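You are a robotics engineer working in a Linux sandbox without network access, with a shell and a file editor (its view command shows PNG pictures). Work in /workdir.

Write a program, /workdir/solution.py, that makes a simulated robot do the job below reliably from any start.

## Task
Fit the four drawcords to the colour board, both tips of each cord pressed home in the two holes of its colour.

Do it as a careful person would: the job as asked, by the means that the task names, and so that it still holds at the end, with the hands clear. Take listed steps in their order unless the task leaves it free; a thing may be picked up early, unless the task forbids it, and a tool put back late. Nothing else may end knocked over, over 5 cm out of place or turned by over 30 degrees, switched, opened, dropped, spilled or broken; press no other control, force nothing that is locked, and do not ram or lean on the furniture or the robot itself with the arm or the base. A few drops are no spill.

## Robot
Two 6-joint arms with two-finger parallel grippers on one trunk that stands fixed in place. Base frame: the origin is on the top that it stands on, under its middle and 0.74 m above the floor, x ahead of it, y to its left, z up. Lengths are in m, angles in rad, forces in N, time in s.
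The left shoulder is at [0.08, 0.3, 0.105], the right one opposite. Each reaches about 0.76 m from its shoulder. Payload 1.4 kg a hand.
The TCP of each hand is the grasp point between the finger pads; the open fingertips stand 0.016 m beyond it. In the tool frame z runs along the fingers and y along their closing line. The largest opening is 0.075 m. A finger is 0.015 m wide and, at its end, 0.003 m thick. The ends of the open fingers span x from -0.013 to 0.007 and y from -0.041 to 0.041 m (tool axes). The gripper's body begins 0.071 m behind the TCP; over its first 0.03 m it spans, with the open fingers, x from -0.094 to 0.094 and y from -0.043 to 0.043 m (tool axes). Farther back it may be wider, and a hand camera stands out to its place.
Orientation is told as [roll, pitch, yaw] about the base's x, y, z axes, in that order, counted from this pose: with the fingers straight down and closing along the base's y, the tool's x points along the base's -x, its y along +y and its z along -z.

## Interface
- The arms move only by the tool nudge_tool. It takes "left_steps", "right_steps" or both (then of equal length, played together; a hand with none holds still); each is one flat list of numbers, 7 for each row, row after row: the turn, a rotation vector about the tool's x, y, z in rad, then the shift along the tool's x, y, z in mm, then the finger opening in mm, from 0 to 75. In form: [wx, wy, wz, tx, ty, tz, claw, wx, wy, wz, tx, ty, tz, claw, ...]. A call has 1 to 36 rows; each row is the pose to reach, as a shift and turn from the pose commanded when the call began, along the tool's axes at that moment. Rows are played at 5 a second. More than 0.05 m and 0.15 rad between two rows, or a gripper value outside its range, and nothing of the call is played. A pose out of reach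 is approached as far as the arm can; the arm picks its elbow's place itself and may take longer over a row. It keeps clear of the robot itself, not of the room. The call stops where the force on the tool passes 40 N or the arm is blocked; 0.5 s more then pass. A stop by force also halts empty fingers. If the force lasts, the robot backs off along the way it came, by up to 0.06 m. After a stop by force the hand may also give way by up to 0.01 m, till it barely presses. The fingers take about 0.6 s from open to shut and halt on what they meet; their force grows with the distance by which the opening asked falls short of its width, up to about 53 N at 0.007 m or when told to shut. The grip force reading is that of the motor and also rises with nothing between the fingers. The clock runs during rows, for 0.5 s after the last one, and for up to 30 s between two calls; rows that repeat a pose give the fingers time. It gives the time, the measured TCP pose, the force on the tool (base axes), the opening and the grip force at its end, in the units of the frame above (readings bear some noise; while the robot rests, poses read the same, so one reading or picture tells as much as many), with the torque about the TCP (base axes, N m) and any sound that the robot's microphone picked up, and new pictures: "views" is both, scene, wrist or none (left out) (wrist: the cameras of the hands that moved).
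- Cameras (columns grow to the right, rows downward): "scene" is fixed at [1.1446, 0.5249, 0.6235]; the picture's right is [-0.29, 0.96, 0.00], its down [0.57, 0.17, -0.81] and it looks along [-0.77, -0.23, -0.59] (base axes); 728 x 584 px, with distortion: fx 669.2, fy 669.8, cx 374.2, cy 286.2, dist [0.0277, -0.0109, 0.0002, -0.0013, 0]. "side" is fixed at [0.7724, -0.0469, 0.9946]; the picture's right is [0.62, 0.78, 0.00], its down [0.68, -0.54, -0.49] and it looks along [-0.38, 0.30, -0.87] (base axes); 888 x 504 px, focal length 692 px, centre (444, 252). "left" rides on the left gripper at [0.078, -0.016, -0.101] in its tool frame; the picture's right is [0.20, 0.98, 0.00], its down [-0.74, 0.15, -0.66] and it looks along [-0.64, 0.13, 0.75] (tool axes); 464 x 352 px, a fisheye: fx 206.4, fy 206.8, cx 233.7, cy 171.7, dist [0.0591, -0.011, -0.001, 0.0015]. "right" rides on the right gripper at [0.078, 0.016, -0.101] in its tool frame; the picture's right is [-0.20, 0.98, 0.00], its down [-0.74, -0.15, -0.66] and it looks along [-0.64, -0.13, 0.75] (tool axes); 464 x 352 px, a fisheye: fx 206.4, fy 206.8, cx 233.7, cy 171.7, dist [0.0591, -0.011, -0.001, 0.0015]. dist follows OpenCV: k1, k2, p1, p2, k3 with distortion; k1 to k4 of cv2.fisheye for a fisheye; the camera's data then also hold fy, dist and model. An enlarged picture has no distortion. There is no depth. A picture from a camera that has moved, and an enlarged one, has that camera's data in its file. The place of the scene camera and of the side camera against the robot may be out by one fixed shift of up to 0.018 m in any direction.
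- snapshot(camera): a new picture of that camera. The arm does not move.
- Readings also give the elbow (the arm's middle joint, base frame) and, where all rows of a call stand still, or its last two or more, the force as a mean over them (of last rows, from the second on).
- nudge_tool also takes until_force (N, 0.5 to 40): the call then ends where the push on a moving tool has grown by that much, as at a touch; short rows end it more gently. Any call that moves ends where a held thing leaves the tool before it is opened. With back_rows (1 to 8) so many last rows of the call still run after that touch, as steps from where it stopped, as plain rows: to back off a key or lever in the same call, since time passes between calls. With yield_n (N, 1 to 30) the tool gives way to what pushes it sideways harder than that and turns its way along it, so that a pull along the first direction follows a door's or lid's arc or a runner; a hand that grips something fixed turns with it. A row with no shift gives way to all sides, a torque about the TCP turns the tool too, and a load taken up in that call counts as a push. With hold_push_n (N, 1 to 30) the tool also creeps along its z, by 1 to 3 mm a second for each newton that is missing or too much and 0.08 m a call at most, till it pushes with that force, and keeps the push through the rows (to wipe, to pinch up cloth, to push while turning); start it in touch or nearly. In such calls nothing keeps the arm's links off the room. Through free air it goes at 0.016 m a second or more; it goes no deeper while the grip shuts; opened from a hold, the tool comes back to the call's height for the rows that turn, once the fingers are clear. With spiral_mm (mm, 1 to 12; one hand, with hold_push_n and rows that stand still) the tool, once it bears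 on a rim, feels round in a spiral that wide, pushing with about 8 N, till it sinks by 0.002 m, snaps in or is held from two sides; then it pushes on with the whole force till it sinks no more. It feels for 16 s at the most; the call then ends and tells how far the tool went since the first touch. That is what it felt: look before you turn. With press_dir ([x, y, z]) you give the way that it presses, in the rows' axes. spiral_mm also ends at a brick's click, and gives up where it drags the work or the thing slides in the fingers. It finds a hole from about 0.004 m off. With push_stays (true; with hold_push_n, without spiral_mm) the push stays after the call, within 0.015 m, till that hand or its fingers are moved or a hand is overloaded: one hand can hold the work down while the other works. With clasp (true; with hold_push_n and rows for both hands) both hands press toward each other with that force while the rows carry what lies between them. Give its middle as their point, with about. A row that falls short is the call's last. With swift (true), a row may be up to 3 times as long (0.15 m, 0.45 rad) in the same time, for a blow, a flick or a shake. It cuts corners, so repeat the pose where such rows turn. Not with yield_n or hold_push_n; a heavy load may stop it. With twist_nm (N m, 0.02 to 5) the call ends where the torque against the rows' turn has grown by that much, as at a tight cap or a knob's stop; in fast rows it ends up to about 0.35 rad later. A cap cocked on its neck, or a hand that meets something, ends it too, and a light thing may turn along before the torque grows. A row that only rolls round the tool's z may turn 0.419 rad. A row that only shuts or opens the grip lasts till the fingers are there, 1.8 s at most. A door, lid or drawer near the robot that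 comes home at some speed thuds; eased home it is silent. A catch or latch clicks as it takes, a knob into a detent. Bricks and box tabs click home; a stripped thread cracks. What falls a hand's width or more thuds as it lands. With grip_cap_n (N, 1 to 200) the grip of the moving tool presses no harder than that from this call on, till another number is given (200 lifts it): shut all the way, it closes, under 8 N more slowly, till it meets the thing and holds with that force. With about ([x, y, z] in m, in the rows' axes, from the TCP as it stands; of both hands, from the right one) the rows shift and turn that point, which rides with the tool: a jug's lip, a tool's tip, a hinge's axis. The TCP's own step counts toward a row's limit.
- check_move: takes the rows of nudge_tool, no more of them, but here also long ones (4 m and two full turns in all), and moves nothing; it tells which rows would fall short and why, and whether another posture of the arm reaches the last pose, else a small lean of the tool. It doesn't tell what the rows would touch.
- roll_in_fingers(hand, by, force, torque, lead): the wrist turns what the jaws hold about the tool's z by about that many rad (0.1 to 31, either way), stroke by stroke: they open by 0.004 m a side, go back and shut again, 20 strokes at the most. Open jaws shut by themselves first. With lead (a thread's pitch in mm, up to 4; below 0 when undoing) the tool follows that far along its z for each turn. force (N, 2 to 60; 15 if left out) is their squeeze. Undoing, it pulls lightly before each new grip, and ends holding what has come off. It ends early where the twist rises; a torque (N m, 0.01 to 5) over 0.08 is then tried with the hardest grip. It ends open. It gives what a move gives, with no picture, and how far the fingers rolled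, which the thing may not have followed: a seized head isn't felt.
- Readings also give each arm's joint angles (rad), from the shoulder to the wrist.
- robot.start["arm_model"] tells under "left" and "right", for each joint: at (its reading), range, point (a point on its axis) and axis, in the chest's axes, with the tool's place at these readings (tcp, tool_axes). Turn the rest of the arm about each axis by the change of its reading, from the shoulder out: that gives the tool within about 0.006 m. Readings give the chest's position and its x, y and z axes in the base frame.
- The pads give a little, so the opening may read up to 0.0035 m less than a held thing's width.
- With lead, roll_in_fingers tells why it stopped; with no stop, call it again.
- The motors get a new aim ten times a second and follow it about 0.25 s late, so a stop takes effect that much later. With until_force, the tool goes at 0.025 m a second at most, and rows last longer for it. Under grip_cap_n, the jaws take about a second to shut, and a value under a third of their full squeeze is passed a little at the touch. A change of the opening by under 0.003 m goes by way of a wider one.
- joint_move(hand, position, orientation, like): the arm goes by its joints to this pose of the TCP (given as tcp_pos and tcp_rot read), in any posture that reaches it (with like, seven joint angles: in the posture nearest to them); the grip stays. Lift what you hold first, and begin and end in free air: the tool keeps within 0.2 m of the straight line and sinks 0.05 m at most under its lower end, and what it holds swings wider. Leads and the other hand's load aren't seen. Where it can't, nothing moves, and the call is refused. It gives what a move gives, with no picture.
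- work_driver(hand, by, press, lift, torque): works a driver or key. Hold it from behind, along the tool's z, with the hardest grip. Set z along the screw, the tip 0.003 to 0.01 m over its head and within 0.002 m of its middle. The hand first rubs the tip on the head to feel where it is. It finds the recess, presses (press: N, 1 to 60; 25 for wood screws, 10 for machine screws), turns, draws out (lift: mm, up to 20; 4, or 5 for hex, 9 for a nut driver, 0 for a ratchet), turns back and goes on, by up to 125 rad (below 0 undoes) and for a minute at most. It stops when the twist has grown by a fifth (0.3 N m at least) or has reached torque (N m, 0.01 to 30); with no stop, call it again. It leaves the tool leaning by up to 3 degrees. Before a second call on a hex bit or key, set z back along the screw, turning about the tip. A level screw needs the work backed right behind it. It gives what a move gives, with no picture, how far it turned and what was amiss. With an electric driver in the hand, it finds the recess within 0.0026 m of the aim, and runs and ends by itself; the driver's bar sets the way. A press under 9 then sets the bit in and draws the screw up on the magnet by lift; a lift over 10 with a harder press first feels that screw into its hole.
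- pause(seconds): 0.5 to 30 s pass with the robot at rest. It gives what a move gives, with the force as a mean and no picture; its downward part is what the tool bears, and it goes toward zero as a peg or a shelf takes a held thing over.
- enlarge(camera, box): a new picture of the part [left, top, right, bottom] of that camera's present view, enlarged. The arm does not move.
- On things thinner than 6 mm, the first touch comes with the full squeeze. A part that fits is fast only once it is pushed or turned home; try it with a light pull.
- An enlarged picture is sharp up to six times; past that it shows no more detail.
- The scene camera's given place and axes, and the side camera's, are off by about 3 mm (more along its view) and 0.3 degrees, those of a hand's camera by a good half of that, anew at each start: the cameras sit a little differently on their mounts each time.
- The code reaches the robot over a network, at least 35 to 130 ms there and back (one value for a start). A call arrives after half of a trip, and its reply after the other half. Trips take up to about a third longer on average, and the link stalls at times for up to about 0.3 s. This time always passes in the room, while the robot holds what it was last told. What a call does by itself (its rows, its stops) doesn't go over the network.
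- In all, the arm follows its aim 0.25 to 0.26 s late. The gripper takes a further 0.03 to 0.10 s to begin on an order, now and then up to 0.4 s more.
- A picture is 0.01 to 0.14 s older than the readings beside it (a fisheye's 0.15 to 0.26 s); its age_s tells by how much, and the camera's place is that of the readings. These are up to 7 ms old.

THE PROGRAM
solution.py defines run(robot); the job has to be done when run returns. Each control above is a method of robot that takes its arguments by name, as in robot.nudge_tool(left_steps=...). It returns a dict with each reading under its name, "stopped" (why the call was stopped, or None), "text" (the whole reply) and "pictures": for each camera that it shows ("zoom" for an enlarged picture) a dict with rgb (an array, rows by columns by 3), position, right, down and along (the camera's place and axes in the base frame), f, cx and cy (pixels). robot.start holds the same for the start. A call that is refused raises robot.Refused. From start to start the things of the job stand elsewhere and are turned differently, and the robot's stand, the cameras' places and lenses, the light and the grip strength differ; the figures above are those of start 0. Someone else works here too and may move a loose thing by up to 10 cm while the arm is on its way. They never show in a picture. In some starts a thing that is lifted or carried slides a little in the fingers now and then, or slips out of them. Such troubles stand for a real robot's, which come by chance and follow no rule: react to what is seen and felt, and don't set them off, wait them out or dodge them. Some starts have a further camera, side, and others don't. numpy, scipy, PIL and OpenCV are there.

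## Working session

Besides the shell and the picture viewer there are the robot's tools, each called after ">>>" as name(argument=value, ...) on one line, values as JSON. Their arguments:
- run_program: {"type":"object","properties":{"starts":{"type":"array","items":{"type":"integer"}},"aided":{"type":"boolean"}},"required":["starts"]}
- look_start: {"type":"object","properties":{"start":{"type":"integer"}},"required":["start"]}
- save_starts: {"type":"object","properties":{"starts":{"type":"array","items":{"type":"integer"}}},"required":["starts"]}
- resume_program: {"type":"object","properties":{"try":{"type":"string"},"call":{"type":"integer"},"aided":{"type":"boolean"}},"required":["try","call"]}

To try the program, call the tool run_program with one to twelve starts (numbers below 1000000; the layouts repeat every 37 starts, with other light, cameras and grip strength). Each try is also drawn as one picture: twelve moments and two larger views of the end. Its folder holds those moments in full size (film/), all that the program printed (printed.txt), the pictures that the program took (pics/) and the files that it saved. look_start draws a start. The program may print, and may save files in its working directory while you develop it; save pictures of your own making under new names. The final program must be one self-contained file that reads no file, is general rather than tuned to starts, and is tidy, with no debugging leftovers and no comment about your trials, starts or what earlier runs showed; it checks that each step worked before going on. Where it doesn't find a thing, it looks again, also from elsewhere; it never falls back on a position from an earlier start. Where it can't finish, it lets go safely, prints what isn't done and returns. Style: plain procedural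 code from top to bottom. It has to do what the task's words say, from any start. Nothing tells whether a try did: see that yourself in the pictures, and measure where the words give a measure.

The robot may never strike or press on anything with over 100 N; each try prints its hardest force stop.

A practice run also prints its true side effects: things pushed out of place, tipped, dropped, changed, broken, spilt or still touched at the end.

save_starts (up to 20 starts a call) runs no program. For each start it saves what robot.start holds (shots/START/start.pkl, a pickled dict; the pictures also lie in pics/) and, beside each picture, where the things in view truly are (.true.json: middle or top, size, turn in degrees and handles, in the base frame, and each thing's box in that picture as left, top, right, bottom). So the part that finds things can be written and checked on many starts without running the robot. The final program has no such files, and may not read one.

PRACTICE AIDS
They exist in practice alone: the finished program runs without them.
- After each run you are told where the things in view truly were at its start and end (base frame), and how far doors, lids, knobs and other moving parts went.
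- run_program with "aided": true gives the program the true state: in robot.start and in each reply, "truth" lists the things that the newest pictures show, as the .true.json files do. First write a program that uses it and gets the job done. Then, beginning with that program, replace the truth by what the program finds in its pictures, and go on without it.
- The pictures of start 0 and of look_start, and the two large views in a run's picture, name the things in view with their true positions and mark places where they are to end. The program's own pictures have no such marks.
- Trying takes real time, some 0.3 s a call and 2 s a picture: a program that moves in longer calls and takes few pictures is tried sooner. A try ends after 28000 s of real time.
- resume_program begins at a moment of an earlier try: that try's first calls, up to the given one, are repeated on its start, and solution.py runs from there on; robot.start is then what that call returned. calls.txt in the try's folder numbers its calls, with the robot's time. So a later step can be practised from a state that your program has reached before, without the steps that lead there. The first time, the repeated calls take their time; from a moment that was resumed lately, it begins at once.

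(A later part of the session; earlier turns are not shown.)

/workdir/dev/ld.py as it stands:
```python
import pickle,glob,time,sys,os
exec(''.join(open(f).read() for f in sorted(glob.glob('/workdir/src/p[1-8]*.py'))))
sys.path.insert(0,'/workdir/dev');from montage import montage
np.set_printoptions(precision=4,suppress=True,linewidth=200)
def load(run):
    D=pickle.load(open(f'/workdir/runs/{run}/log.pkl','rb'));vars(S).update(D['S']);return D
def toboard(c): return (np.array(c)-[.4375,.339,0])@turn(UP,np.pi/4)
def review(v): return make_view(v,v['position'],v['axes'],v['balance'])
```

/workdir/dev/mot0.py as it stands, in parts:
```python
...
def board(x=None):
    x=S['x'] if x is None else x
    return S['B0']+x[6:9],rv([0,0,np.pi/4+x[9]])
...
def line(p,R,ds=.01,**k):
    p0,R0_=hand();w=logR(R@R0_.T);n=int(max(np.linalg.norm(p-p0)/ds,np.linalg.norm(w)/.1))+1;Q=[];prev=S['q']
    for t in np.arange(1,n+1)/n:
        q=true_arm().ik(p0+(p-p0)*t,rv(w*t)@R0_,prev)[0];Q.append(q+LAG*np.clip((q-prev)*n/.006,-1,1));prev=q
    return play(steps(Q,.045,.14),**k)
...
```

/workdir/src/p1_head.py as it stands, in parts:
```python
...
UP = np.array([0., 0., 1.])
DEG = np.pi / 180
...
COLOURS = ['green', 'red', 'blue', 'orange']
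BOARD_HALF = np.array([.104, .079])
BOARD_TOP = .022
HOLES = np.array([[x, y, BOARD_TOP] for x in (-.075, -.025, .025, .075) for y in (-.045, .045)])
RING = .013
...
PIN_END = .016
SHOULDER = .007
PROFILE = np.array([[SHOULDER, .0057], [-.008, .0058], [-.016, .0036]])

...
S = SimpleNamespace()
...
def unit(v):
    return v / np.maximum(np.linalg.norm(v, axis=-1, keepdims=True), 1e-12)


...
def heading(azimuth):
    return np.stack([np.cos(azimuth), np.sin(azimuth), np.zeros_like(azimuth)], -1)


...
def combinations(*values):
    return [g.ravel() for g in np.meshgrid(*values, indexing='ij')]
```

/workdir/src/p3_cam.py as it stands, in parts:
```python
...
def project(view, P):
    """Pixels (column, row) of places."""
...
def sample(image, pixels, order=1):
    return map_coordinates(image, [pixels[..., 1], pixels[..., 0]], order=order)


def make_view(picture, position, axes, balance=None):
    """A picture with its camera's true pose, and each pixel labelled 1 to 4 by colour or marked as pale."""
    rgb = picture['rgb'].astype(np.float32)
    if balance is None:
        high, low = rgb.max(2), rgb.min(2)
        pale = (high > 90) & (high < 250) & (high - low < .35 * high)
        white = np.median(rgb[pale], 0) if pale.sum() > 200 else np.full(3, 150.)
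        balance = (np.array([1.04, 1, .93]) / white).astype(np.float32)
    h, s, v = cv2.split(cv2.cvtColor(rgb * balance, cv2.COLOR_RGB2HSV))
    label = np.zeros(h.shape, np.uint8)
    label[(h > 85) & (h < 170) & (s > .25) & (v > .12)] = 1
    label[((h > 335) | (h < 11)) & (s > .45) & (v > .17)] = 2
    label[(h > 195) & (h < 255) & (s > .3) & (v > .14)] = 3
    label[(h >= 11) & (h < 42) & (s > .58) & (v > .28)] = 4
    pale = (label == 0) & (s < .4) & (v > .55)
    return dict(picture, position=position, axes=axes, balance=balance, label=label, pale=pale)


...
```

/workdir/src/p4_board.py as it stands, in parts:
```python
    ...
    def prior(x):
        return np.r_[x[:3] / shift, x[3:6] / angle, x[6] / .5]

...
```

View /workdir/viz/m1.png

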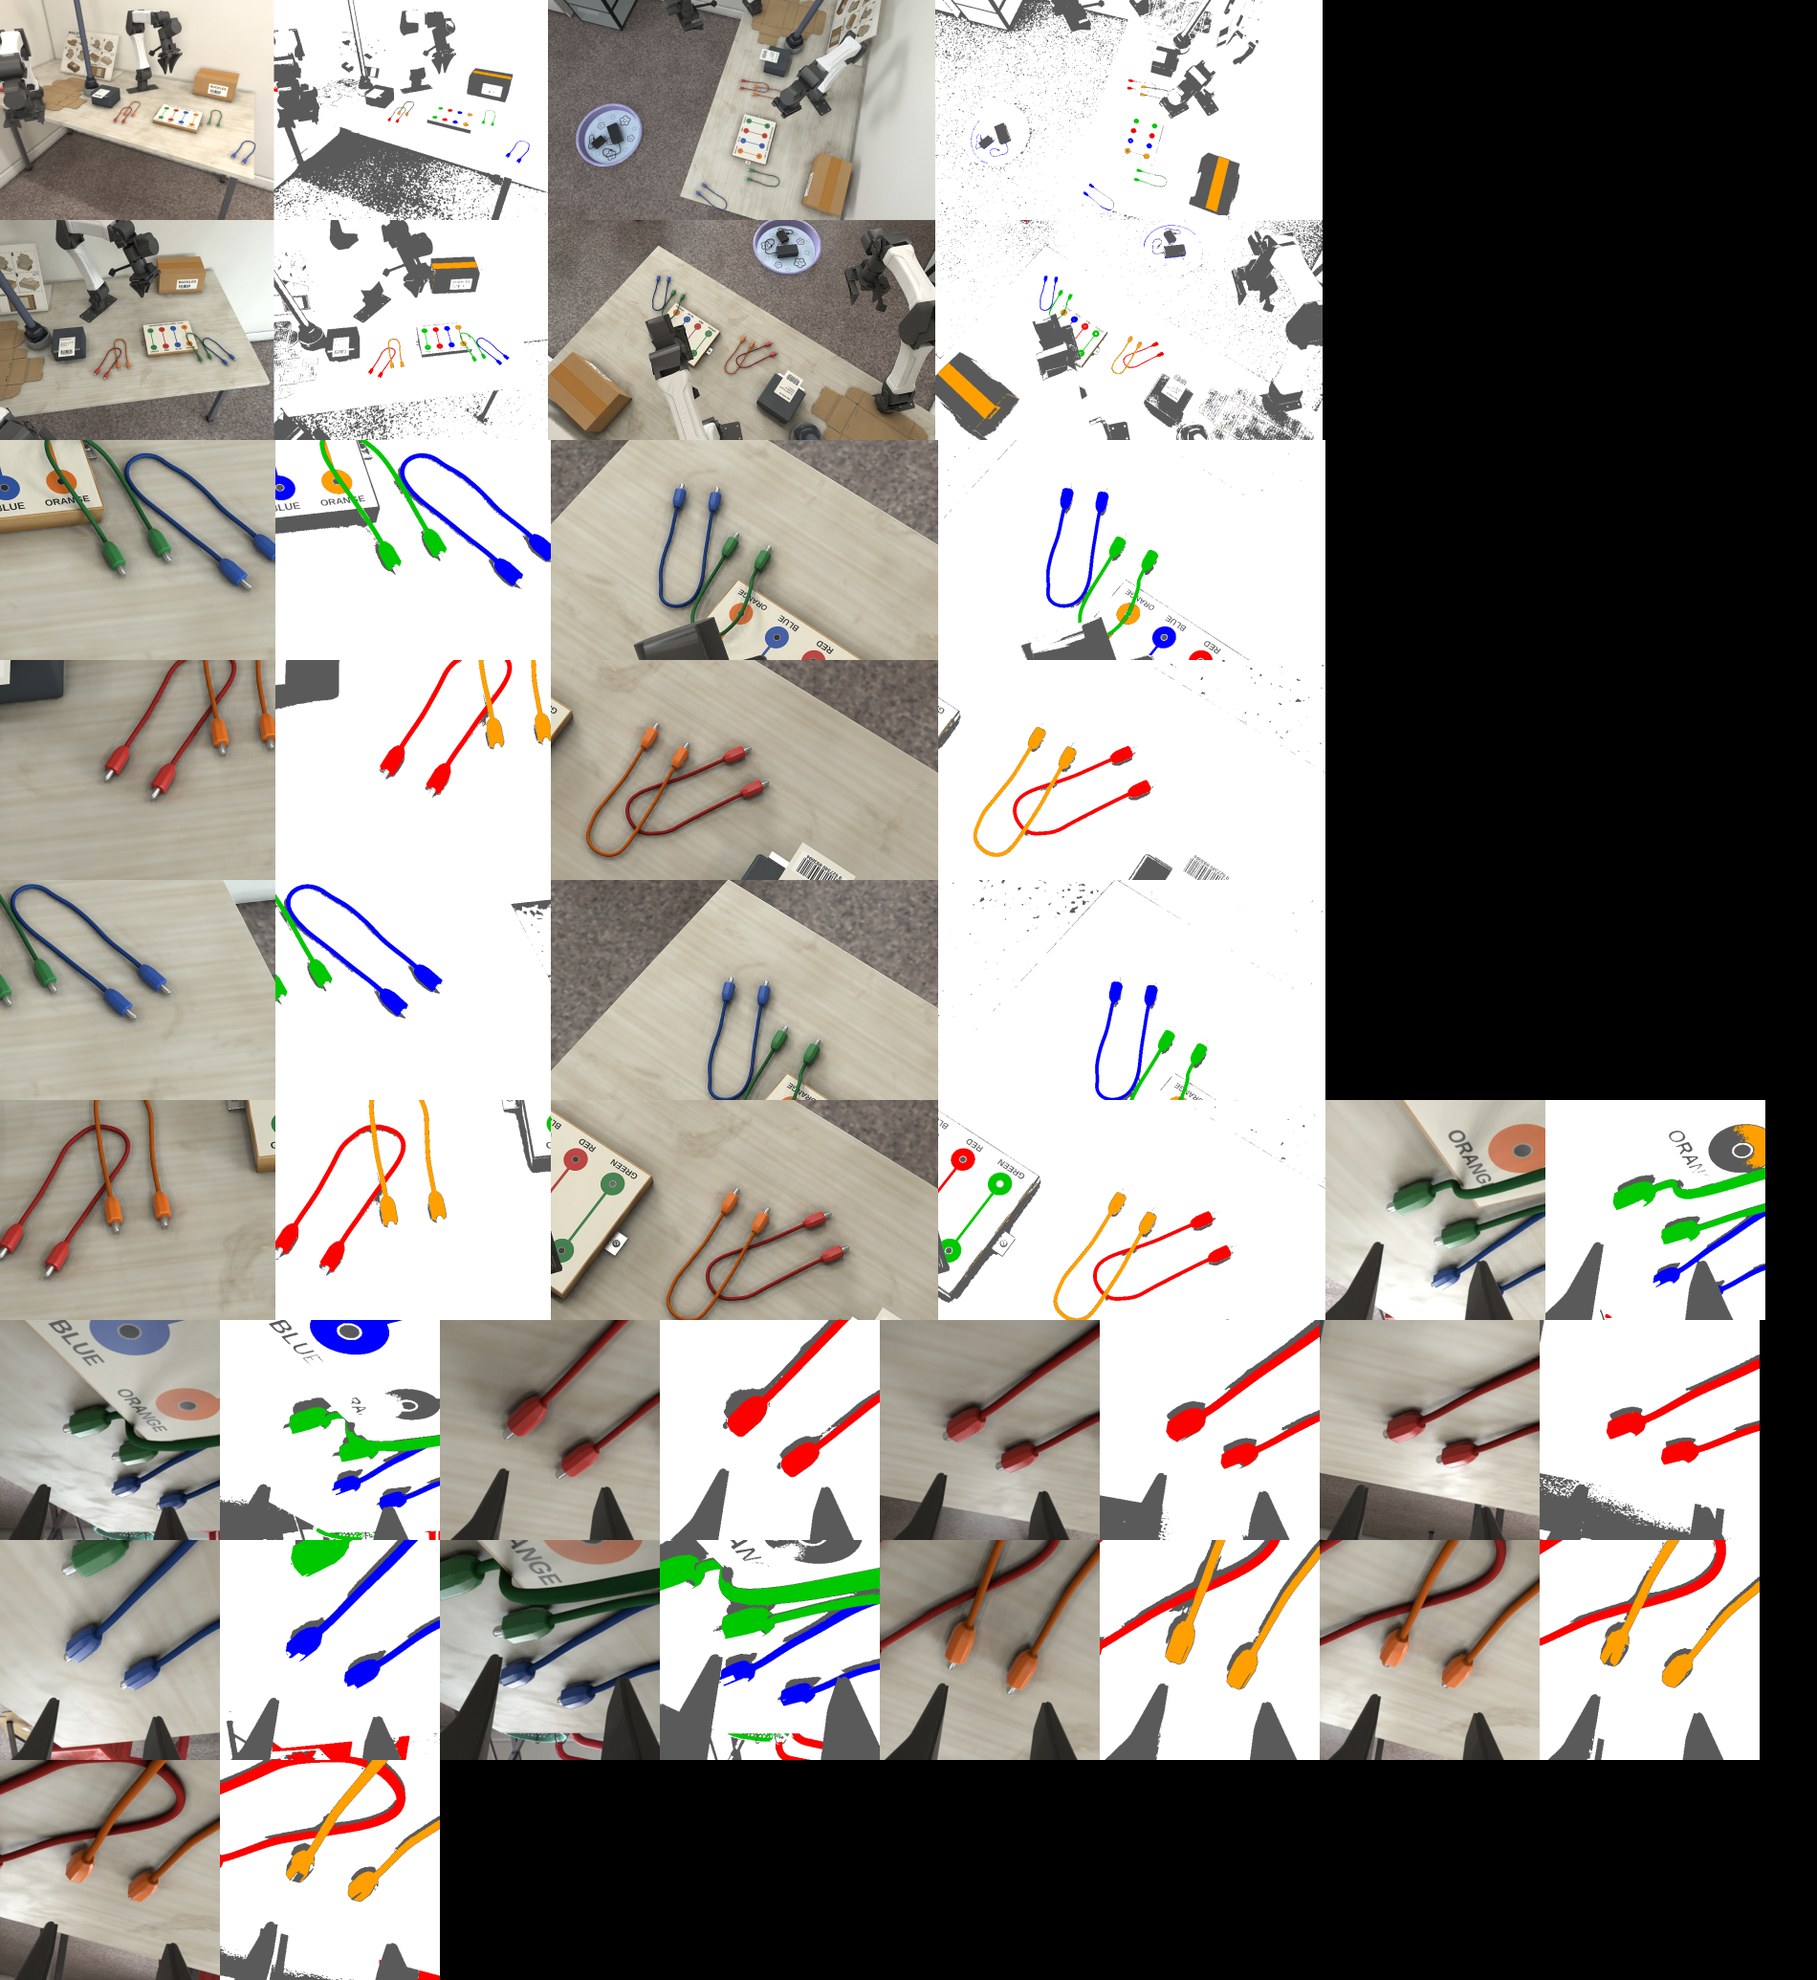

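```bash
cd /workdir; python - <<'E'
import re
s=open('src/p3_cam.py').read()
a=s.index("    if balance is None:");b=s.index("    return dict(picture, position=position")
s=s[:a]+'''    if balance is None:
        high, low = rgb.max(2), rgb.min(2)
        plain = (high < 250) & (high - low <= .35 * high)
        white = np.median(rgb[plain & (high >= np.percentile(high[plain], 65))], 0)
        balance = (np.array([1.04, 1, .93]) / white).astype(np.float32)
    h, s, v = cv2.split(cv2.cvtColor(rgb * balance, cv2.COLOR_RGB2HSV))
    label = np.zeros(h.shape, np.uint8)
    label[(h > 85) & (h < 170) & (s > .25) & (v > .1)] = 1
    label[((h > 335) | (h < 10)) & (s > .4) & (v > .15)] = 2
    label[(h > 195) & (h < 255) & (s > .3) & (v > .12)] = 3
    label[(h >= 10) & (h < 42) & (s > np.interp(h, [22, 29], [.43, .6])) & (v > .25)] = 4
    pale = (s < np.where((h > 25) & (h < 80), .33, .2)) & (v > .5)
'''+s[b:]
open('src/p3_cam.py','w').write(s)
E
cat > src/p6_tips.py <<'E'
# ---------------------------------------------------------------- finding tips

def outlines():
    """A tip's outline, shrunk and grown a little, for each whole degree between its axis and the sight line."""
    slant = np.arange(91)[:, None, None] * DEG
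    normal = np.arange(72)[:, None] * 5 * DEG
    middle = PROFILE[:, 0] - BODY_MIDDLE
    support = (middle * np.sin(slant) * np.cos(normal) + PROFILE[:, 1] * np.hypot(np.cos(slant) * np.cos(normal), np.sin(normal))).max(2)
    around = np.arange(-14, 15) * 11 * DEG
    facing = np.maximum(np.cos(normal - around), 1e-6)
    radii = [((support[..., None] + offset) / facing).min(1) for offset in (-.0009, .0009)]
    return [r[..., None] * heading(around)[:, :2] for r in radii]


BODY_MIDDLE = -.004
INSIDE, OUTSIDE = outlines()


def colour_mask(view, colour):
    """Where the view shows this colour, apart from the marks printed on the board."""
    mask = (view['label'] == colour + 1).astype(np.float32)
    a, b = HOLES[2 * colour], HOLES[2 * colour + 1]
    rim = heading(np.arange(24) * 15 * DEG) * (RING + .001)
    bar = np.array([.0022, 0, 0])
    for shape in (a + rim, b + rim, np.array([a + bar, b + bar, b - bar, a - bar])):
        cv2.fillPoly(mask, [np.rint(project(view, shape) * 8).astype(np.int32)], 0, shift=3)
    return mask


def blurred(view, image, place, width):
    sigma = max(.4, width * view['f'] / np.linalg.norm(place - view['position']))
    return cv2.GaussianBlur(image.astype(np.float32), (0, 0), sigma)


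def silhouette(view, own, pale, centres, axes):
    """For poses of a tip: how much of the outline the view contradicts, and how much it confirms."""
    middle = centres + BODY_MIDDLE * axes
    sight = unit(middle - view['position'])
    across = unit(np.cross(sight, axes))
    plane = np.stack([np.cross(across, sight), across], 1)
    slant = np.rint(np.arccos(np.minimum(abs((sight * axes).sum(1)), 1)) / DEG).astype(int)
    stub = centres[:, None] + axes[:, None] * np.array([[-.0185], [-.02], [-.022]])
    inside = project(view, np.concatenate([middle[:, None] + INSIDE[slant] @ plane, stub], 1))
    outside = project(view, middle[:, None] + OUTSIDE[slant] @ plane)
    return sample(pale, inside).mean(1) + sample(own, outside).mean(1), sample(own, inside).mean(1)


def surface(places):
    return BOARD_TOP * (abs(places[..., :2]) < BOARD_HALF).all(-1)


def lying(centres, axes, weight):
    """A cost for tips that do not lie flat on the table or the board."""
    return weight * (((centres[:, 2] - surface(centres) - .0058) / .01) ** 2 + (axes[:, 2] / .5) ** 2)


def fit_tip(views, colour, centre, axis=None, prior=None):
    """The pose of a tip near a place that suits the views best, by a shrinking random search."""
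    random = np.random.default_rng(0)
    images = [(v, blurred(v, colour_mask(v, colour), centre, .0006), blurred(v, v['pale'], centre, .0006)) for v in views]
    centres = np.tile(centre, (400 if axis is None else 1, 1))
    axes = unit(random.normal(size=centres.shape)) if axis is None else axis[None]
    if axis is None:
        axes[::2] = unit(axes[::2] * [1, 1, 0])
        centres = centres - BODY_MIDDLE * axes
    for step in np.geomspace(1.5, .05, 18):
        wrong, right = np.transpose([silhouette(*image, centres, axes) for image in images], (1, 0, 2))
        cost = (wrong - .3 * right).sum(0) + (prior(centres, axes) if prior else 0)
        best = np.argsort(cost)[:12]
        tip = SimpleNamespace(colour=colour, centre=centres[best[0]], axis=axes[best[0]], cost=cost[best[0]],
                              wrong=wrong[:, best[0]], right=right[:, best[0]])
        middles, axes = (centres + BODY_MIDDLE * axes)[best], axes[best]
        parent = random.integers(len(best), size=240)
        size = step * random.uniform(.2, 1, (240, 1))
        flip = np.where(random.random((240, 1)) < .2 * (axis is None), -1, 1)
        axes = np.r_[axes, unit(flip * axes[parent] + .25 * size * random.normal(size=(240, 3)))]
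        centres = np.r_[middles, middles[parent] + .002 * size * random.normal(size=(240, 3))] - BODY_MIDDLE * axes
    return tip


def convincing(tip, views=1):
    shown = tip.right > .4
    return shown.sum() >= views and tip.wrong[shown].mean() < .24 and tip.right.max() > .55


def find_tips(views, colour, places, prior=None, needed=1):
    """Tips of a colour whose bodies lie at or near some of these places, the clearest first."""
    middle = places.mean(0)
    score = 0
    for view in views:
        own = colour_mask(view, colour)
        blobs = blurred(view, own - .3 * view['pale'], middle, .003) - .6 * blurred(view, own, middle, .011)
        score = score + sample(blobs, project(view, places))
    places, score, tips = places[score > .25], score[score > .25], []
    for _ in range(6):
        if not len(score):
            break
        place = places[score.argmax()]
        tip = fit_tip(views, colour, place, prior=prior)
        if convincing(tip, needed) and all(np.linalg.norm(tip.centre - t.centre) > .011 for t in tips):
            tips.append(tip)
        keep = np.linalg.norm(places - place, axis=1) > .016
        places, score = places[keep], score[keep]
    return sorted(tips, key=lambda t: t.cost)


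E
cat > dev/t3.py <<'E'
exec(open('/workdir/dev/ld.py').read())
def show(v,tips):
    im=v['rgb'].copy()
    for t in tips:
        mid=t.centre+BODY_MIDDLE*t.axis;s=unit(mid-v['position']);ac=unit(np.cross(s,t.axis));pl=np.stack([np.cross(ac,s),ac]);sl=int(round(np.arccos(abs(s@t.axis))/DEG))
        for u in project(v,mid+(INSIDE[sl]+OUTSIDE[sl])/2@pl): cv2.circle(im,tuple(np.rint(u).astype(int)),1,(255,255,0),-1)
        cv2.circle(im,tuple(np.rint(project(v,t.centre+PIN_END*t.axis)).astype(int)),2,(255,0,255),-1)
    return im
def err(t,T):
    g=min(T,key=lambda g:np.linalg.norm(toboard(g['centre'])-t.centre));a=heading(np.array((g['yaw']-135)*DEG))
    d=(t.centre-toboard(g['centre']))*1e3
    return f"[{d@a:.1f} {d@np.cross(UP,a):.1f} {d[2]:.1f} {np.arccos(min(1,t.axis@a))/DEG:.0f}° w{t.wrong.max():.2f} r{t.right.min():.2f}]"
if __name__=='__main__':
  for run in('012_start0','012_start17','012_start27'):
    D=load(run);print(run)
    for k,col in enumerate(COLOURS):
        V=[review(v) for v in D['views'] if v['tag']==col];T=[t for t in S.truth if t['name'].startswith(col)];P=np.mean([toboard(t['centre']) for t in T],0)
        G=np.stack(combinations(np.arange(-.06,.06,.003),np.arange(-.06,.06,.003),np.arange(.006,.06,.003)),1)+P*[1,1,0]
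        F=[v for v in V if v['camera']!='left'];H=[v for v in V if v['camera']=='left']
        for n,vs,w in(('all',V,0),('fixed',F,0),('scene',F[:1],1),('hand1',H[:1],1),('hand',H,0)):
            if not vs: continue
            t0=time.time();tips=find_tips(vs,k,G if not w else G[G[:,2]<.007],(lambda c,a:lying(c,a,w)))
            print(col,n,len(vs),*[err(t,T) for t in tips],round(time.time()-t0,1))
E
python dev/t3.py
```

```text
012_start0
green all 4 0.6
green fixed 2 0.3
green scene 1 0.1
green hand1 1 [-0.9 -0.9 0.7 2° w0.22 r0.99] 0.1
green hand 2 [-1.7 -1.3 1.0 10° w0.20 r0.91] 0.3
red all 5 0.7
red fixed 2 [10.7 6.0 32.4 2° w0.23 r0.92] 0.3
red scene 1 0.1
red hand1 1 [1.8 -0.4 0.4 2° w0.19 r0.99] 0.1
red hand 3 0.4
blue all 3 0.4
blue fixed 2 [0.4 0.4 0.0 1° w0.26 r0.91] 0.3
blue scene 1 0.2
blue hand1 1 0.1
blue hand 1 [-8.3 -26.5 15.4 12° w0.07 r0.89] [-6.2 -14.8 10.1 30° w0.10 r0.96] [-13.5 -41.1 21.9 60° w0.07 r0.82] [-5.4 -15.7 9.2 6° w0.11 r0.95] [-16.3 -17.9 26.4 66° w0.08 r0.74] [-3.5 -4.0 5.3 33° w0.20 r0.98] 0.1
orange all 5 0.7
orange fixed 2 0.3
orange scene 1 0.2
orange hand1 1 0.1
orange hand 3 0.4
012_start17
green all 5 0.7
green fixed 2 [0.3 -1.2 -0.9 9° w0.20 r0.86] [0.1 -1.7 -1.6 14° w0.21 r0.85] [0.2 4.9 39.8 3° w0.78 r0.38] [-0.6 4.6 53.1 15° w0.83 r0.34] [-0.8 1.6 26.5 32° w0.83 r0.36] [-0.9 2.1 21.7 33° w0.83 r0.35] 0.3
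green scene 1 [1.4 -1.5 0.1 3° w0.20 r0.88] [1.0 -1.1 -0.2 2° w0.21 r0.88] 0.1
green hand1 1 0.1
green hand 3 [-9.3 -27.2 41.2 13° w1.01 r0.00] 0.4
red all 5 0.7
red fixed 2 0.3
red scene 1 0.1
red hand1 1 [1.0 -1.2 0.3 2° w0.14 r0.98] [1.0 -0.4 0.5 2° w0.20 r0.98] 0.1
red hand 3 0.4
blue all 3 0.4
blue fixed 2 [1.0 -0.2 -0.8 8° w0.17 r0.89] [0.7 -1.0 -0.7 7° w0.19 r0.89] 0.3
blue scene 1 [1.3 -0.1 -0.2 2° w0.18 r0.89] [1.2 -0.9 -0.1 2° w0.21 r0.89] 0.1
blue hand1 1 0.1
blue hand 1 [-5.8 -0.8 19.0 52° w0.05 r0.87] [-2.9 -23.8 12.8 25° w0.07 r0.93] [-0.6 -16.2 8.8 17° w0.10 r0.96] [-6.4 -38.5 19.4 41° w0.06 r0.85] [-0.8 -11.8 7.4 33° w0.15 r0.98] 0.1
orange all 5 0.6
orange fixed 2 0.3
orange scene 1 0.1
orange hand1 1 [1.1 -0.5 0.4 2° w0.17 r0.98] 0.1
orange hand 3 [0.2 -0.7 1.4 10° w0.16 r0.86] [-0.3 -0.3 1.7 8° w0.28 r0.94] [-22.7 -6.4 15.5 112° w0.46 r0.52] 0.4
012_start27
green all 4 0.5
green fixed 2 [-17.5 -19.9 45.9 55° w0.21 r0.31] [-19.3 18.4 50.4 49° w0.39 r0.26] 0.3
green scene 1 0.1
green hand1 1 [-0.8 -3.1 -0.2 12° w0.17 r0.70] [-1.5 -2.8 -0.3 12° w0.21 r0.58] 0.1
green hand 2 [-1.1 -3.9 0.4 23° w0.30 r0.70] [-3.3 -3.9 0.5 5° w0.25 r0.52] 0.3
red all 5 0.7
red fixed 2 0.3
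red scene 1 0.2
red hand1 1 0.1
red hand 3 0.4
blue all 4 [-45.0 10.8 32.8 158° w1.00 r0.00] 0.5
blue fixed 2 0.3
blue scene 1 0.2
blue hand1 1 [-0.7 0.9 0.8 4° w0.18 r0.94] [-0.1 1.1 0.6 2° w0.18 r0.87] 0.1
blue hand 2 [-34.3 -16.7 27.1 20° w0.21 r0.42] 0.3
orange all 5 0.6
orange fixed 2 [-8.6 -5.0 32.7 34° w0.51 r0.34] 0.3
orange scene 1 [0.6 -0.8 0.0 2° w0.22 r0.91] [0.7 -0.9 0.2 2° w0.23 r0.91] 0.1
orange hand1 1 0.1
orange hand 3 0.4
```

```bash
cd /workdir; cat > dev/t4.py <<'E'
exec(open('/workdir/dev/t3.py').read().split("if __name__")[0])
def crop(v,im,P,r=.022,n=260):
    u=project(v,P);h=r*v['f']/np.linalg.norm(P-v['position']);M=np.array([[n/2/h,0,n/2-u[0]*n/2/h],[0,n/2/h,n/2-u[1]*n/2/h]])
    return cv2.warpAffine(im,M,(n,n)),M
def panel(v,t,n=260,lab=False):
    im=v['rgb']
    if lab: im=np.array([[90,90,90],[0,200,0],[255,0,0],[0,0,255],[255,160,0]],np.uint8)[v['label']];im[v['pale']]=230
    im,M=crop(v,im,t.centre,n=n)
    mid=t.centre+BODY_MIDDLE*t.axis;s=unit(mid-v['position']);ac=unit(np.cross(s,t.axis));pl=np.stack([np.cross(ac,s),ac]);sl=int(round(np.arccos(abs(s@t.axis))/DEG))
    for O,c in((INSIDE,(255,255,0)),(OUTSIDE,(0,0,0))):
        for u in project(v,mid+O[sl]@pl): cv2.circle(im,tuple(np.rint(M@np.r_[u,1]).astype(int)),1,c,-1)
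    cv2.circle(im,tuple(np.rint(M@np.r_[project(v,t.centre+PIN_END*t.axis),1]).astype(int)),3,(255,0,255),-1)
    return im[:,:,::-1].copy()
def grid(rows,out='/workdir/viz/m1.png'):
    W=max(sum(x.shape[1] for x in r) for r in rows)
    cv2.imwrite(out,np.vstack([np.hstack(r+[np.zeros((r[0].shape[0],W-sum(x.shape[1] for x in r),3),np.uint8)]) for r in rows]))
if __name__=='__main__':
  rows=[]
  for run,k in(('012_start0',1),('012_start0',3),('012_start17',0),('012_start27',0)):
    D=load(run);col=COLOURS[k]
    V=[review(v) for v in D['views'] if v['tag']==col];g=[t for t in S.truth if t['name'].startswith(col)][0]
    t=fit_tip(V,k,toboard(g['centre']));print(err(t,[g]),t.wrong,t.right)
    rows.append([panel(v,t,230) for v in V[:4]]+[panel(v,t,230,True) for v in V[:4]])
  grid(rows)
E
python dev/t4.py
```

```text
[0.8 -0.5 0.5 4° w0.52 r0.65] [0.3222 0.3222 0.2257 0.2117 0.5197] [0.9692 0.9296 0.9861 0.9532 0.6478]
[-0.8 -1.4 1.1 6° w0.40 r0.94] [0.3969 0.2818 0.3202 0.2372 0.2282] [0.9399 0.9508 0.9861 0.9828 0.9736]
[0.4 -1.1 1.0 1° w0.43 r0.62] [0.2695 0.2179 0.3838 0.3275 0.4286] [0.8466 0.9822 0.9893 0.9733 0.6248]
[0.1 -0.7 -1.5 5° w0.34 r0.63] [0.3399 0.321  0.2915 0.2061] [0.9077 0.9932 0.6305 0.6764]
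```

View /workdir/viz/m1.png

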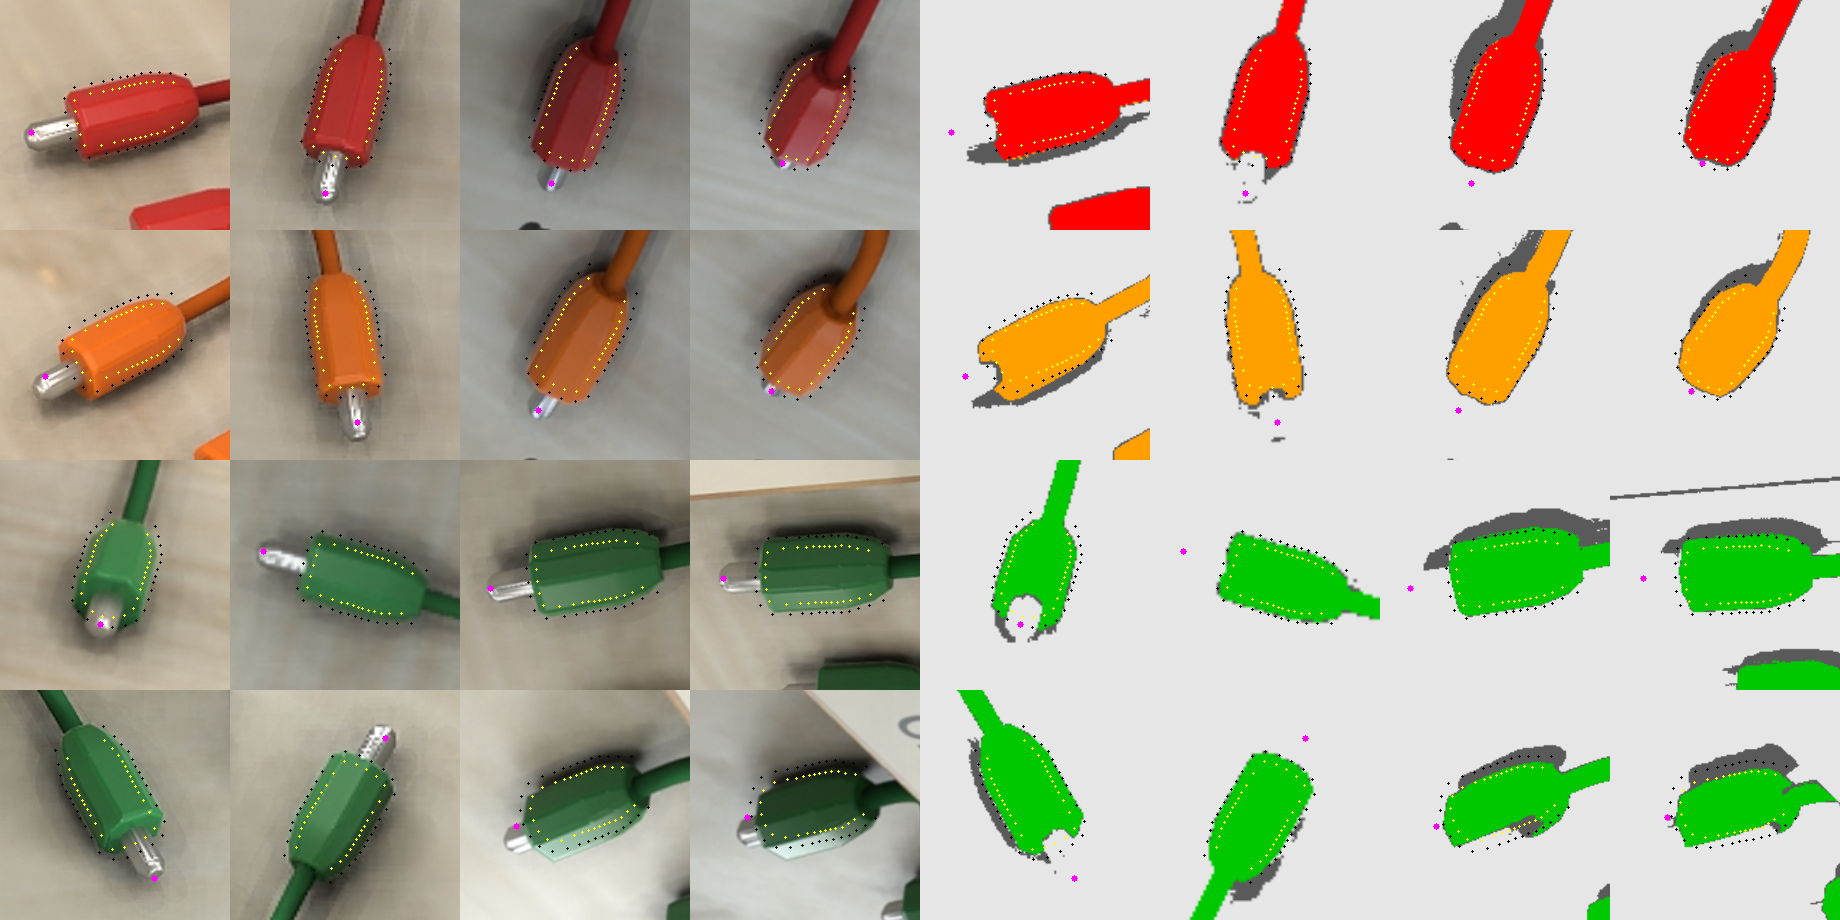

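```bash
cd /workdir; cat > dev/t5.py <<'E'
exec(open('/workdir/dev/t4.py').read().split("if __name__")[0])
acc=[]
for run in('012_start0','012_start17','012_start27'):
    D=load(run)
    for k,col in enumerate(COLOURS):
        for v in [review(v) for v in D['views'] if v['tag']==col and v['camera']=='side']:
            for g in [t for t in S.truth if t['name'].startswith(col)]:
                a=heading(np.array((g['yaw']-135)*DEG));c=toboard(g['centre']);s=unit(c-v['position'])
                if abs(s@a)>.2: continue
                n=unit(np.cross(s,a));ss=np.arange(-24,20,.25)*1e-3;tt=np.arange(-9,9,.1)*1e-3
                P=c+ss[:,None,None]*a+tt[None,:,None]*n;u=project(v,P);M=sample((v['label']==k+1).astype(np.float32),u)
                w=M.sum(1)*.1/2;fr=ss[np.nonzero(w>3)[0][-1]]*1e3
                print(run,col,round(s@a,2),'front',fr.round(1),np.interp(fr-np.array([0,1,2,5,10,14,16,18,20,22,23,24,25,26]),ss*1e3,w).round(1))
E
python dev/t5.py
```

```text
Traceback (most recent call last):
  File "/workdir/dev/t5.py", line 1, in <module>
    exec(open('/workdir/dev/t4.py').read().split("if __name__")[0])
    ~~~~^^^^^^^^^^^^^^^^^^^^^^^^^^^^^^^^^^^^^^^^^^^^^^^^^^^^^^^^^^^
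  File "<string>", line 1
    exec(open('/workdir/dev/t3.py').read().split("
                                                 ^
SyntaxError: unterminated string literal (detected at line 1)
```

```bash
cd /workdir; python - <<'E'
a=open('dev/t3.py').read().split("if __name__")[0];b=open('dev/t4.py').read().split('\n',1)[1].split("if __name__")[0]
open('dev/ld.py','a').write(a.split('\n',1)[1]+b)
for f in('t3','t4'):
    s=open(f'dev/{f}.py').read();s=s[s.rindex("if __name__"):];open(f'dev/{f}.py','w').write("exec(open('/workdir/dev/ld.py').read())\n"+s)
s=open('dev/t5.py').read().split('\n',1)[1];open('dev/t5.py','w').write("exec(open('/workdir/dev/ld.py').read())\n"+s)
E
python dev/t5.py
```

```text
012_start17 green 0.01 front 7.8 [4.5 6.1 6.2 6.3 6.2 6.2 5.9 5.4 5.  3.7 2.2 1.8 2.1 1.8]
012_start17 green 0.01 front 8.0 [3.6 6.1 6.2 6.1 6.4 6.4 5.9 5.5 5.2 3.9 2.4 1.8 2.  2.1]
012_start17 red 0.06 front 8.0 [3.1 6.2 6.2 6.5 6.5 6.5 6.4 6.1 5.5 4.4 3.1 2.  2.  2. ]
012_start17 red 0.06 front 8.2 [3.3 6.2 6.8 6.5 6.5 6.5 6.2 5.8 5.5 4.3 3.6 2.1 2.  1.9]
012_start17 blue 0.16 front 8.8 [3.7 5.9 6.  6.  5.9 5.8 5.8 5.5 5.  4.3 3.4 2.1 1.7 1.8]
012_start17 blue 0.16 front 8.8 [4.5 5.8 6.  6.  6.2 6.  5.9 5.4 5.2 3.8 3.2 2.  1.9 1.7]
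012_start17 orange 0.02 front 8.2 [3.2 6.3 6.5 6.7 6.8 6.8 6.5 5.9 5.5 4.5 3.7 2.5 2.3 2.3]
012_start17 orange 0.02 front 8.2 [4.2 6.7 6.6 6.8 6.8 6.8 6.5 6.  5.5 4.3 3.2 2.1 1.9 2.1]
```

```bash
cd /workdir; python - <<'E'
s=open('src/p1_head.py').read()
s=s.replace("PROFILE = np.array([[SHOULDER, .0057], [-.008, .0058], [-.016, .0036]])","PROFILE = np.array([[SHOULDER, .0061], [-.008, .0063], [-.013, .0053], [-.016, .0036]])")
open('src/p1_head.py','w').write(s)
s=open('src/p6_tips.py').read()
a=s.index("def fit_tip");b=s.index("def convincing")
s=s[:a]+'''def fit_tip(views, colour, centre, axis=None, prior=None):
    """The pose of a tip near a place that suits the views best, by a shrinking random search.

    Each view may be out by a millimetre or so, which is searched along.
    """
    random = np.random.default_rng(0)
    images = [(v, blurred(v, colour_mask(v, colour), centre, .0006), blurred(v, v['pale'], centre, .0006)) for v in views]
    shifts = np.zeros((len(views), 3))
    centres = np.tile(centre, (400 if axis is None else 1, 1))
    axes = unit(random.normal(size=centres.shape)) if axis is None else axis[None]
    if axis is None:
        axes[::2] = unit(axes[::2] * [1, 1, 0])
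        centres = centres - BODY_MIDDLE * axes
    for step in np.geomspace(1.5, .05, 20):
        wrong, right = np.transpose([silhouette(*image, centres + shift, axes) for image, shift in zip(images, shifts)], (1, 0, 2))
        cost = (wrong - .3 * right).sum(0) + (prior(centres, axes) if prior else 0)
        best = np.argsort(cost)[:12]
        tip = SimpleNamespace(colour=colour, centre=centres[best[0]], axis=axes[best[0]], cost=cost[best[0]],
                              wrong=wrong[:, best[0]], right=right[:, best[0]])
        for i, image in enumerate(images if step < .5 and len(images) > 1 else []):
            tries = shifts[i] + np.linspace(0, .0006, 40)[:, None] * random.normal(size=(40, 3))
            wrong, right = silhouette(*image, tip.centre + tries, np.tile(tip.axis, (40, 1)))
            shifts[i] = tries[np.argmin(wrong - .3 * right + .03 * ((tries / .001) ** 2).sum(1))]
        middles, axes = (centres + BODY_MIDDLE * axes)[best], axes[best]
        parent = random.integers(len(best), size=240)
        size = step * random.uniform(.2, 1, (240, 1))
        flip = np.where(random.random((240, 1)) < .2 * (axis is None), -1, 1)
        axes = np.r_[axes, unit(flip * axes[parent] + .25 * size * random.normal(size=(240, 3)))]
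        centres = np.r_[middles, middles[parent] + .002 * size * random.normal(size=(240, 3))] - BODY_MIDDLE * axes
    return tip


'''+s[b:]
s=s.replace('''    shown = tip.right > .4
    return shown.sum() >= views and tip.wrong[shown].mean() < .24 and tip.right.max() > .55''','''    shown = tip.right > .4
    return shown.sum() >= views and tip.wrong[shown].mean() < .3 and tip.wrong.max() < .6 and tip.right.max() > .55''')
open('src/p6_tips.py','w').write(s)
E
python dev/t3.py
```

```text
012_start0
green all 4 [-0.0 -0.8 -0.1 1° w0.17 r0.81] [0.2 -1.5 -0.0 1° w0.17 r0.64] 0.6
green fixed 2 [0.7 -1.7 -0.4 3° w0.17 r0.83] [0.4 -1.2 -0.6 3° w0.17 r0.81] [21.8 -11.3 39.4 3° w0.42 r0.60] 0.3
green scene 1 [0.4 -0.7 -0.1 1° w0.17 r0.87] [0.7 -1.4 -0.1 0° w0.17 r0.87] 0.1
green hand1 1 [0.4 -0.1 -0.4 1° w0.09 r0.94] [-0.1 -1.1 0.3 2° w0.11 r0.90] 0.1
green hand 2 [-1.5 -1.1 0.7 1° w0.08 r0.88] [0.2 -0.9 -0.2 2° w0.17 r0.65] [-23.7 -13.9 13.2 111° w0.35 r0.68] [-10.3 -10.8 7.2 28° w0.27 r0.61] 0.3
red all 5 [1.5 -0.6 0.5 2° w0.15 r0.79] [0.9 -0.5 0.4 2° w0.15 r0.77] 0.8
red fixed 2 [11.6 6.1 32.1 0° w0.11 r0.80] [0.6 -0.7 -0.3 0° w0.13 r0.87] [1.1 -0.9 -0.2 0° w0.14 r0.87] 0.3
red scene 1 [1.2 -0.7 0.1 4° w0.12 r0.94] [0.7 -0.6 -0.0 3° w0.13 r0.94] 0.1
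red hand1 1 [2.2 -0.3 0.0 1° w0.06 r0.93] [1.1 -0.2 0.3 2° w0.13 r0.97] 0.1
red hand 3 [1.7 -1.0 0.8 2° w0.09 r0.81] [0.2 -1.0 1.4 3° w0.12 r0.77] [-14.2 -4.0 10.6 10° w0.32 r0.46] [-15.1 -6.8 10.6 8° w0.38 r0.48] 0.5
blue all 3 [0.3 1.0 1.6 1° w0.14 r0.81] [0.6 0.2 1.6 1° w0.13 r0.81] [18.9 -9.9 42.3 2° w0.44 r0.00] 0.5
blue fixed 2 [0.6 0.1 -0.5 2° w0.12 r0.81] [1.2 -0.3 -0.2 3° w0.12 r0.81] 0.4
blue scene 1 [0.6 0.4 -0.0 2° w0.10 r0.93] [1.1 -0.3 -0.1 2° w0.11 r0.94] 0.2
blue hand1 1 [-0.5 6.0 0.6 2° w0.11 r0.95] [0.0 6.8 0.5 2° w0.11 r0.95] 0.1
blue hand 1 [-3.3 -8.7 7.2 12° w0.06 r0.88] [-5.1 -11.6 7.6 25° w0.07 r0.87] [-10.3 -28.5 16.0 62° w0.06 r0.76] [-1.1 6.6 0.5 20° w0.13 r0.96] [-14.2 -43.6 22.6 70° w0.08 r0.65] [-16.2 -17.4 26.1 75° w0.14 r0.62] 0.2
orange all 5 [0.5 -1.3 0.2 1° w0.17 r0.85] [0.7 -0.8 0.3 1° w0.17 r0.85] 0.8
orange fixed 2 [0.4 -1.8 -0.6 2° w0.17 r0.86] [0.4 -1.3 -0.4 1° w0.17 r0.85] [22.8 -5.6 36.3 3° w0.43 r0.61] 0.3
orange scene 1 [0.6 -1.0 -0.0 2° w0.16 r0.89] [0.5 -1.4 -0.1 1° w0.17 r0.90] 0.2
orange hand1 1 [1.2 -1.0 0.2 1° w0.09 r0.96] [0.9 -0.8 0.4 1° w0.14 r0.97] 0.1
orange hand 3 [0.0 -1.1 0.9 2° w0.10 r0.94] [-0.6 -1.3 1.1 1° w0.13 r0.93] [-10.4 -4.2 6.8 6° w0.30 r0.63] 0.5
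012_start17
green all 5 [0.6 -1.4 0.2 0° w0.17 r0.80] [0.6 -1.2 0.4 1° w0.44 r0.57] 0.8
green fixed 2 [1.0 -1.4 -0.6 0° w0.17 r0.80] [1.2 -1.1 -0.4 0° w0.17 r0.80] 0.3
green scene 1 [1.3 -1.6 -0.4 0° w0.16 r0.80] [1.5 -1.1 -0.2 0° w0.17 r0.80] 0.1
green hand1 1 [0.6 -1.8 0.4 0° w0.12 r0.96] [0.4 -1.1 0.5 1° w0.13 r0.98] 0.1
green hand 3 [-0.3 -3.1 1.5 2° w0.12 r0.96] [-0.4 -2.2 1.5 4° w0.44 r0.56] 0.5
red all 5 [0.8 -1.7 -0.1 1° w0.18 r0.80] [1.0 -0.8 -0.1 1° w0.18 r0.78] 0.8
red fixed 2 [1.1 -0.8 0.2 2° w0.18 r0.83] [0.7 -1.6 -0.1 2° w0.18 r0.84] [-2.1 14.6 34.4 21° w0.52 r0.40] 0.3
red scene 1 [1.0 -0.9 -0.1 1° w0.18 r0.84] [0.8 -1.4 -0.0 1° w0.18 r0.84] 0.1
red hand1 1 [1.4 -1.2 -0.2 0° w0.05 r0.89] [1.4 -0.3 0.0 2° w0.07 r0.93] 0.1
red hand 3 [1.1 -1.6 -0.4 1° w0.08 r0.79] [1.0 -0.7 0.0 2° w0.10 r0.78] [-13.4 -3.2 8.9 115° w0.35 r0.57] [-32.3 -1.4 15.2 148° w0.59 r0.28] 0.5
blue all 3 [1.9 0.0 2.0 1° w0.15 r0.82] [1.9 -0.8 1.9 1° w0.15 r0.83] 0.5
blue fixed 2 [1.5 -0.2 -0.6 1° w0.14 r0.83] [1.3 -1.1 -0.4 3° w0.15 r0.84] 0.3
blue scene 1 [1.6 -0.0 -0.3 1° w0.14 r0.83] [1.5 -0.8 -0.2 2° w0.14 r0.84] 0.2
blue hand1 1 [3.0 5.1 0.4 2° w0.09 r0.96] [2.8 2.9 0.5 1° w0.10 r0.97] 0.1
blue hand 1 [1.1 -8.4 5.7 3° w0.05 r0.90] [0.6 -8.2 5.6 18° w0.06 r0.93] [3.0 5.0 0.4 3° w0.09 r0.96] [-2.6 -18.8 10.4 35° w0.06 r0.84] [-5.3 2.4 17.6 60° w0.05 r0.75] [-4.0 -34.7 17.2 8° w0.08 r0.60] 0.1
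orange all 5 [1.1 -0.0 0.7 2° w0.21 r0.86] [0.9 -0.9 0.8 2° w0.22 r0.83] 0.8
orange fixed 2 [1.3 -0.5 -0.1 3° w0.20 r0.85] [1.0 -1.3 0.6 6° w0.20 r0.85] [-0.7 14.3 35.0 24° w0.54 r0.32] 0.3
orange scene 1 [1.7 -0.3 0.0 2° w0.20 r0.85] [0.4 -1.4 0.2 3° w0.21 r0.87] 0.1
orange hand1 1 [1.6 -0.6 -0.1 2° w0.07 r0.91] [1.2 0.2 0.3 2° w0.11 r0.96] 0.1
orange hand 3 [-0.3 -0.2 1.6 2° w0.09 r0.92] [0.8 -0.6 0.7 3° w0.07 r0.81] [-22.6 -2.7 16.0 127° w0.34 r0.59] [-19.9 -5.0 12.0 56° w0.48 r0.67] 0.4
012_start27
green all 4 [0.3 -0.5 -1.6 7° w0.26 r0.48] [0.3 -1.0 -1.4 9° w0.35 r0.56] 0.6
green fixed 2 [0.6 -1.9 0.6 1° w0.17 r0.87] [0.2 -1.2 -0.3 2° w0.17 r0.86] [-17.6 -19.7 45.6 58° w0.14 r0.25] [-21.2 16.0 54.8 61° w0.44 r0.33] 0.3
green scene 1 [0.5 -1.7 -0.2 1° w0.17 r0.87] [0.4 -1.2 -0.2 0° w0.17 r0.87] 0.1
green hand1 1 [-0.4 -0.8 0.0 0° w0.25 r0.65] 0.1
green hand 2 [2.5 -0.0 -2.4 46° w0.34 r0.58] 0.3
red all 5 [1.6 0.9 1.2 0° w0.19 r0.68] [1.2 0.4 1.2 1° w0.21 r0.67] 0.8
red fixed 2 [1.7 0.6 0.4 2° w0.19 r0.89] [1.2 0.3 0.3 1° w0.18 r0.89] 0.3
red scene 1 [1.3 0.4 0.1 1° w0.18 r0.89] [1.5 0.6 -0.1 1° w0.19 r0.89] 0.2
red hand1 1 [2.1 0.8 0.5 0° w0.15 r0.98] [1.6 0.5 0.7 1° w0.17 r0.98] 0.1
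red hand 3 [0.7 0.3 2.1 1° w0.13 r0.68] [-0.2 -0.5 2.5 0° w0.22 r0.67] 0.4
blue all 4 [0.1 -0.5 -0.5 3° w0.54 r0.00] 0.6
blue fixed 2 [-0.2 -1.3 -0.1 4° w0.11 r0.93] [0.4 -0.8 -1.0 8° w0.13 r0.93] 0.3
blue scene 1 [-0.4 -1.5 -0.2 1° w0.11 r0.92] [0.2 -1.5 -0.1 2° w0.13 r0.92] 0.2
blue hand1 1 [0.7 1.9 -0.0 1° w0.08 r0.88] [1.1 1.6 -0.1 2° w0.08 r0.82] 0.1
blue hand 2 [-38.4 15.7 29.1 155° w0.29 r0.53] [-33.9 -15.8 26.0 158° w0.25 r0.40] 0.3
orange all 5 [1.3 -0.8 0.4 1° w0.13 r0.83] [1.3 -0.8 0.2 2° w0.16 r0.85] 0.8
orange fixed 2 [1.1 -0.9 0.7 6° w0.12 r0.84] [1.1 -1.0 0.6 1° w0.13 r0.84] [-8.9 -5.1 32.9 43° w0.53 r0.29] 0.3
orange scene 1 [0.6 -1.0 -0.1 0° w0.12 r0.85] [0.9 -0.8 -0.2 0° w0.12 r0.84] 0.1
orange hand1 1 [1.4 -0.1 0.2 2° w0.09 r0.95] [1.0 -0.1 0.4 2° w0.16 r0.97] 0.1
orange hand 3 [1.7 -0.7 0.2 2° w0.09 r0.82] [0.4 -1.1 1.0 2° w0.15 r0.87] [-23.0 -8.7 11.5 171° w0.56 r0.53] 0.5
```

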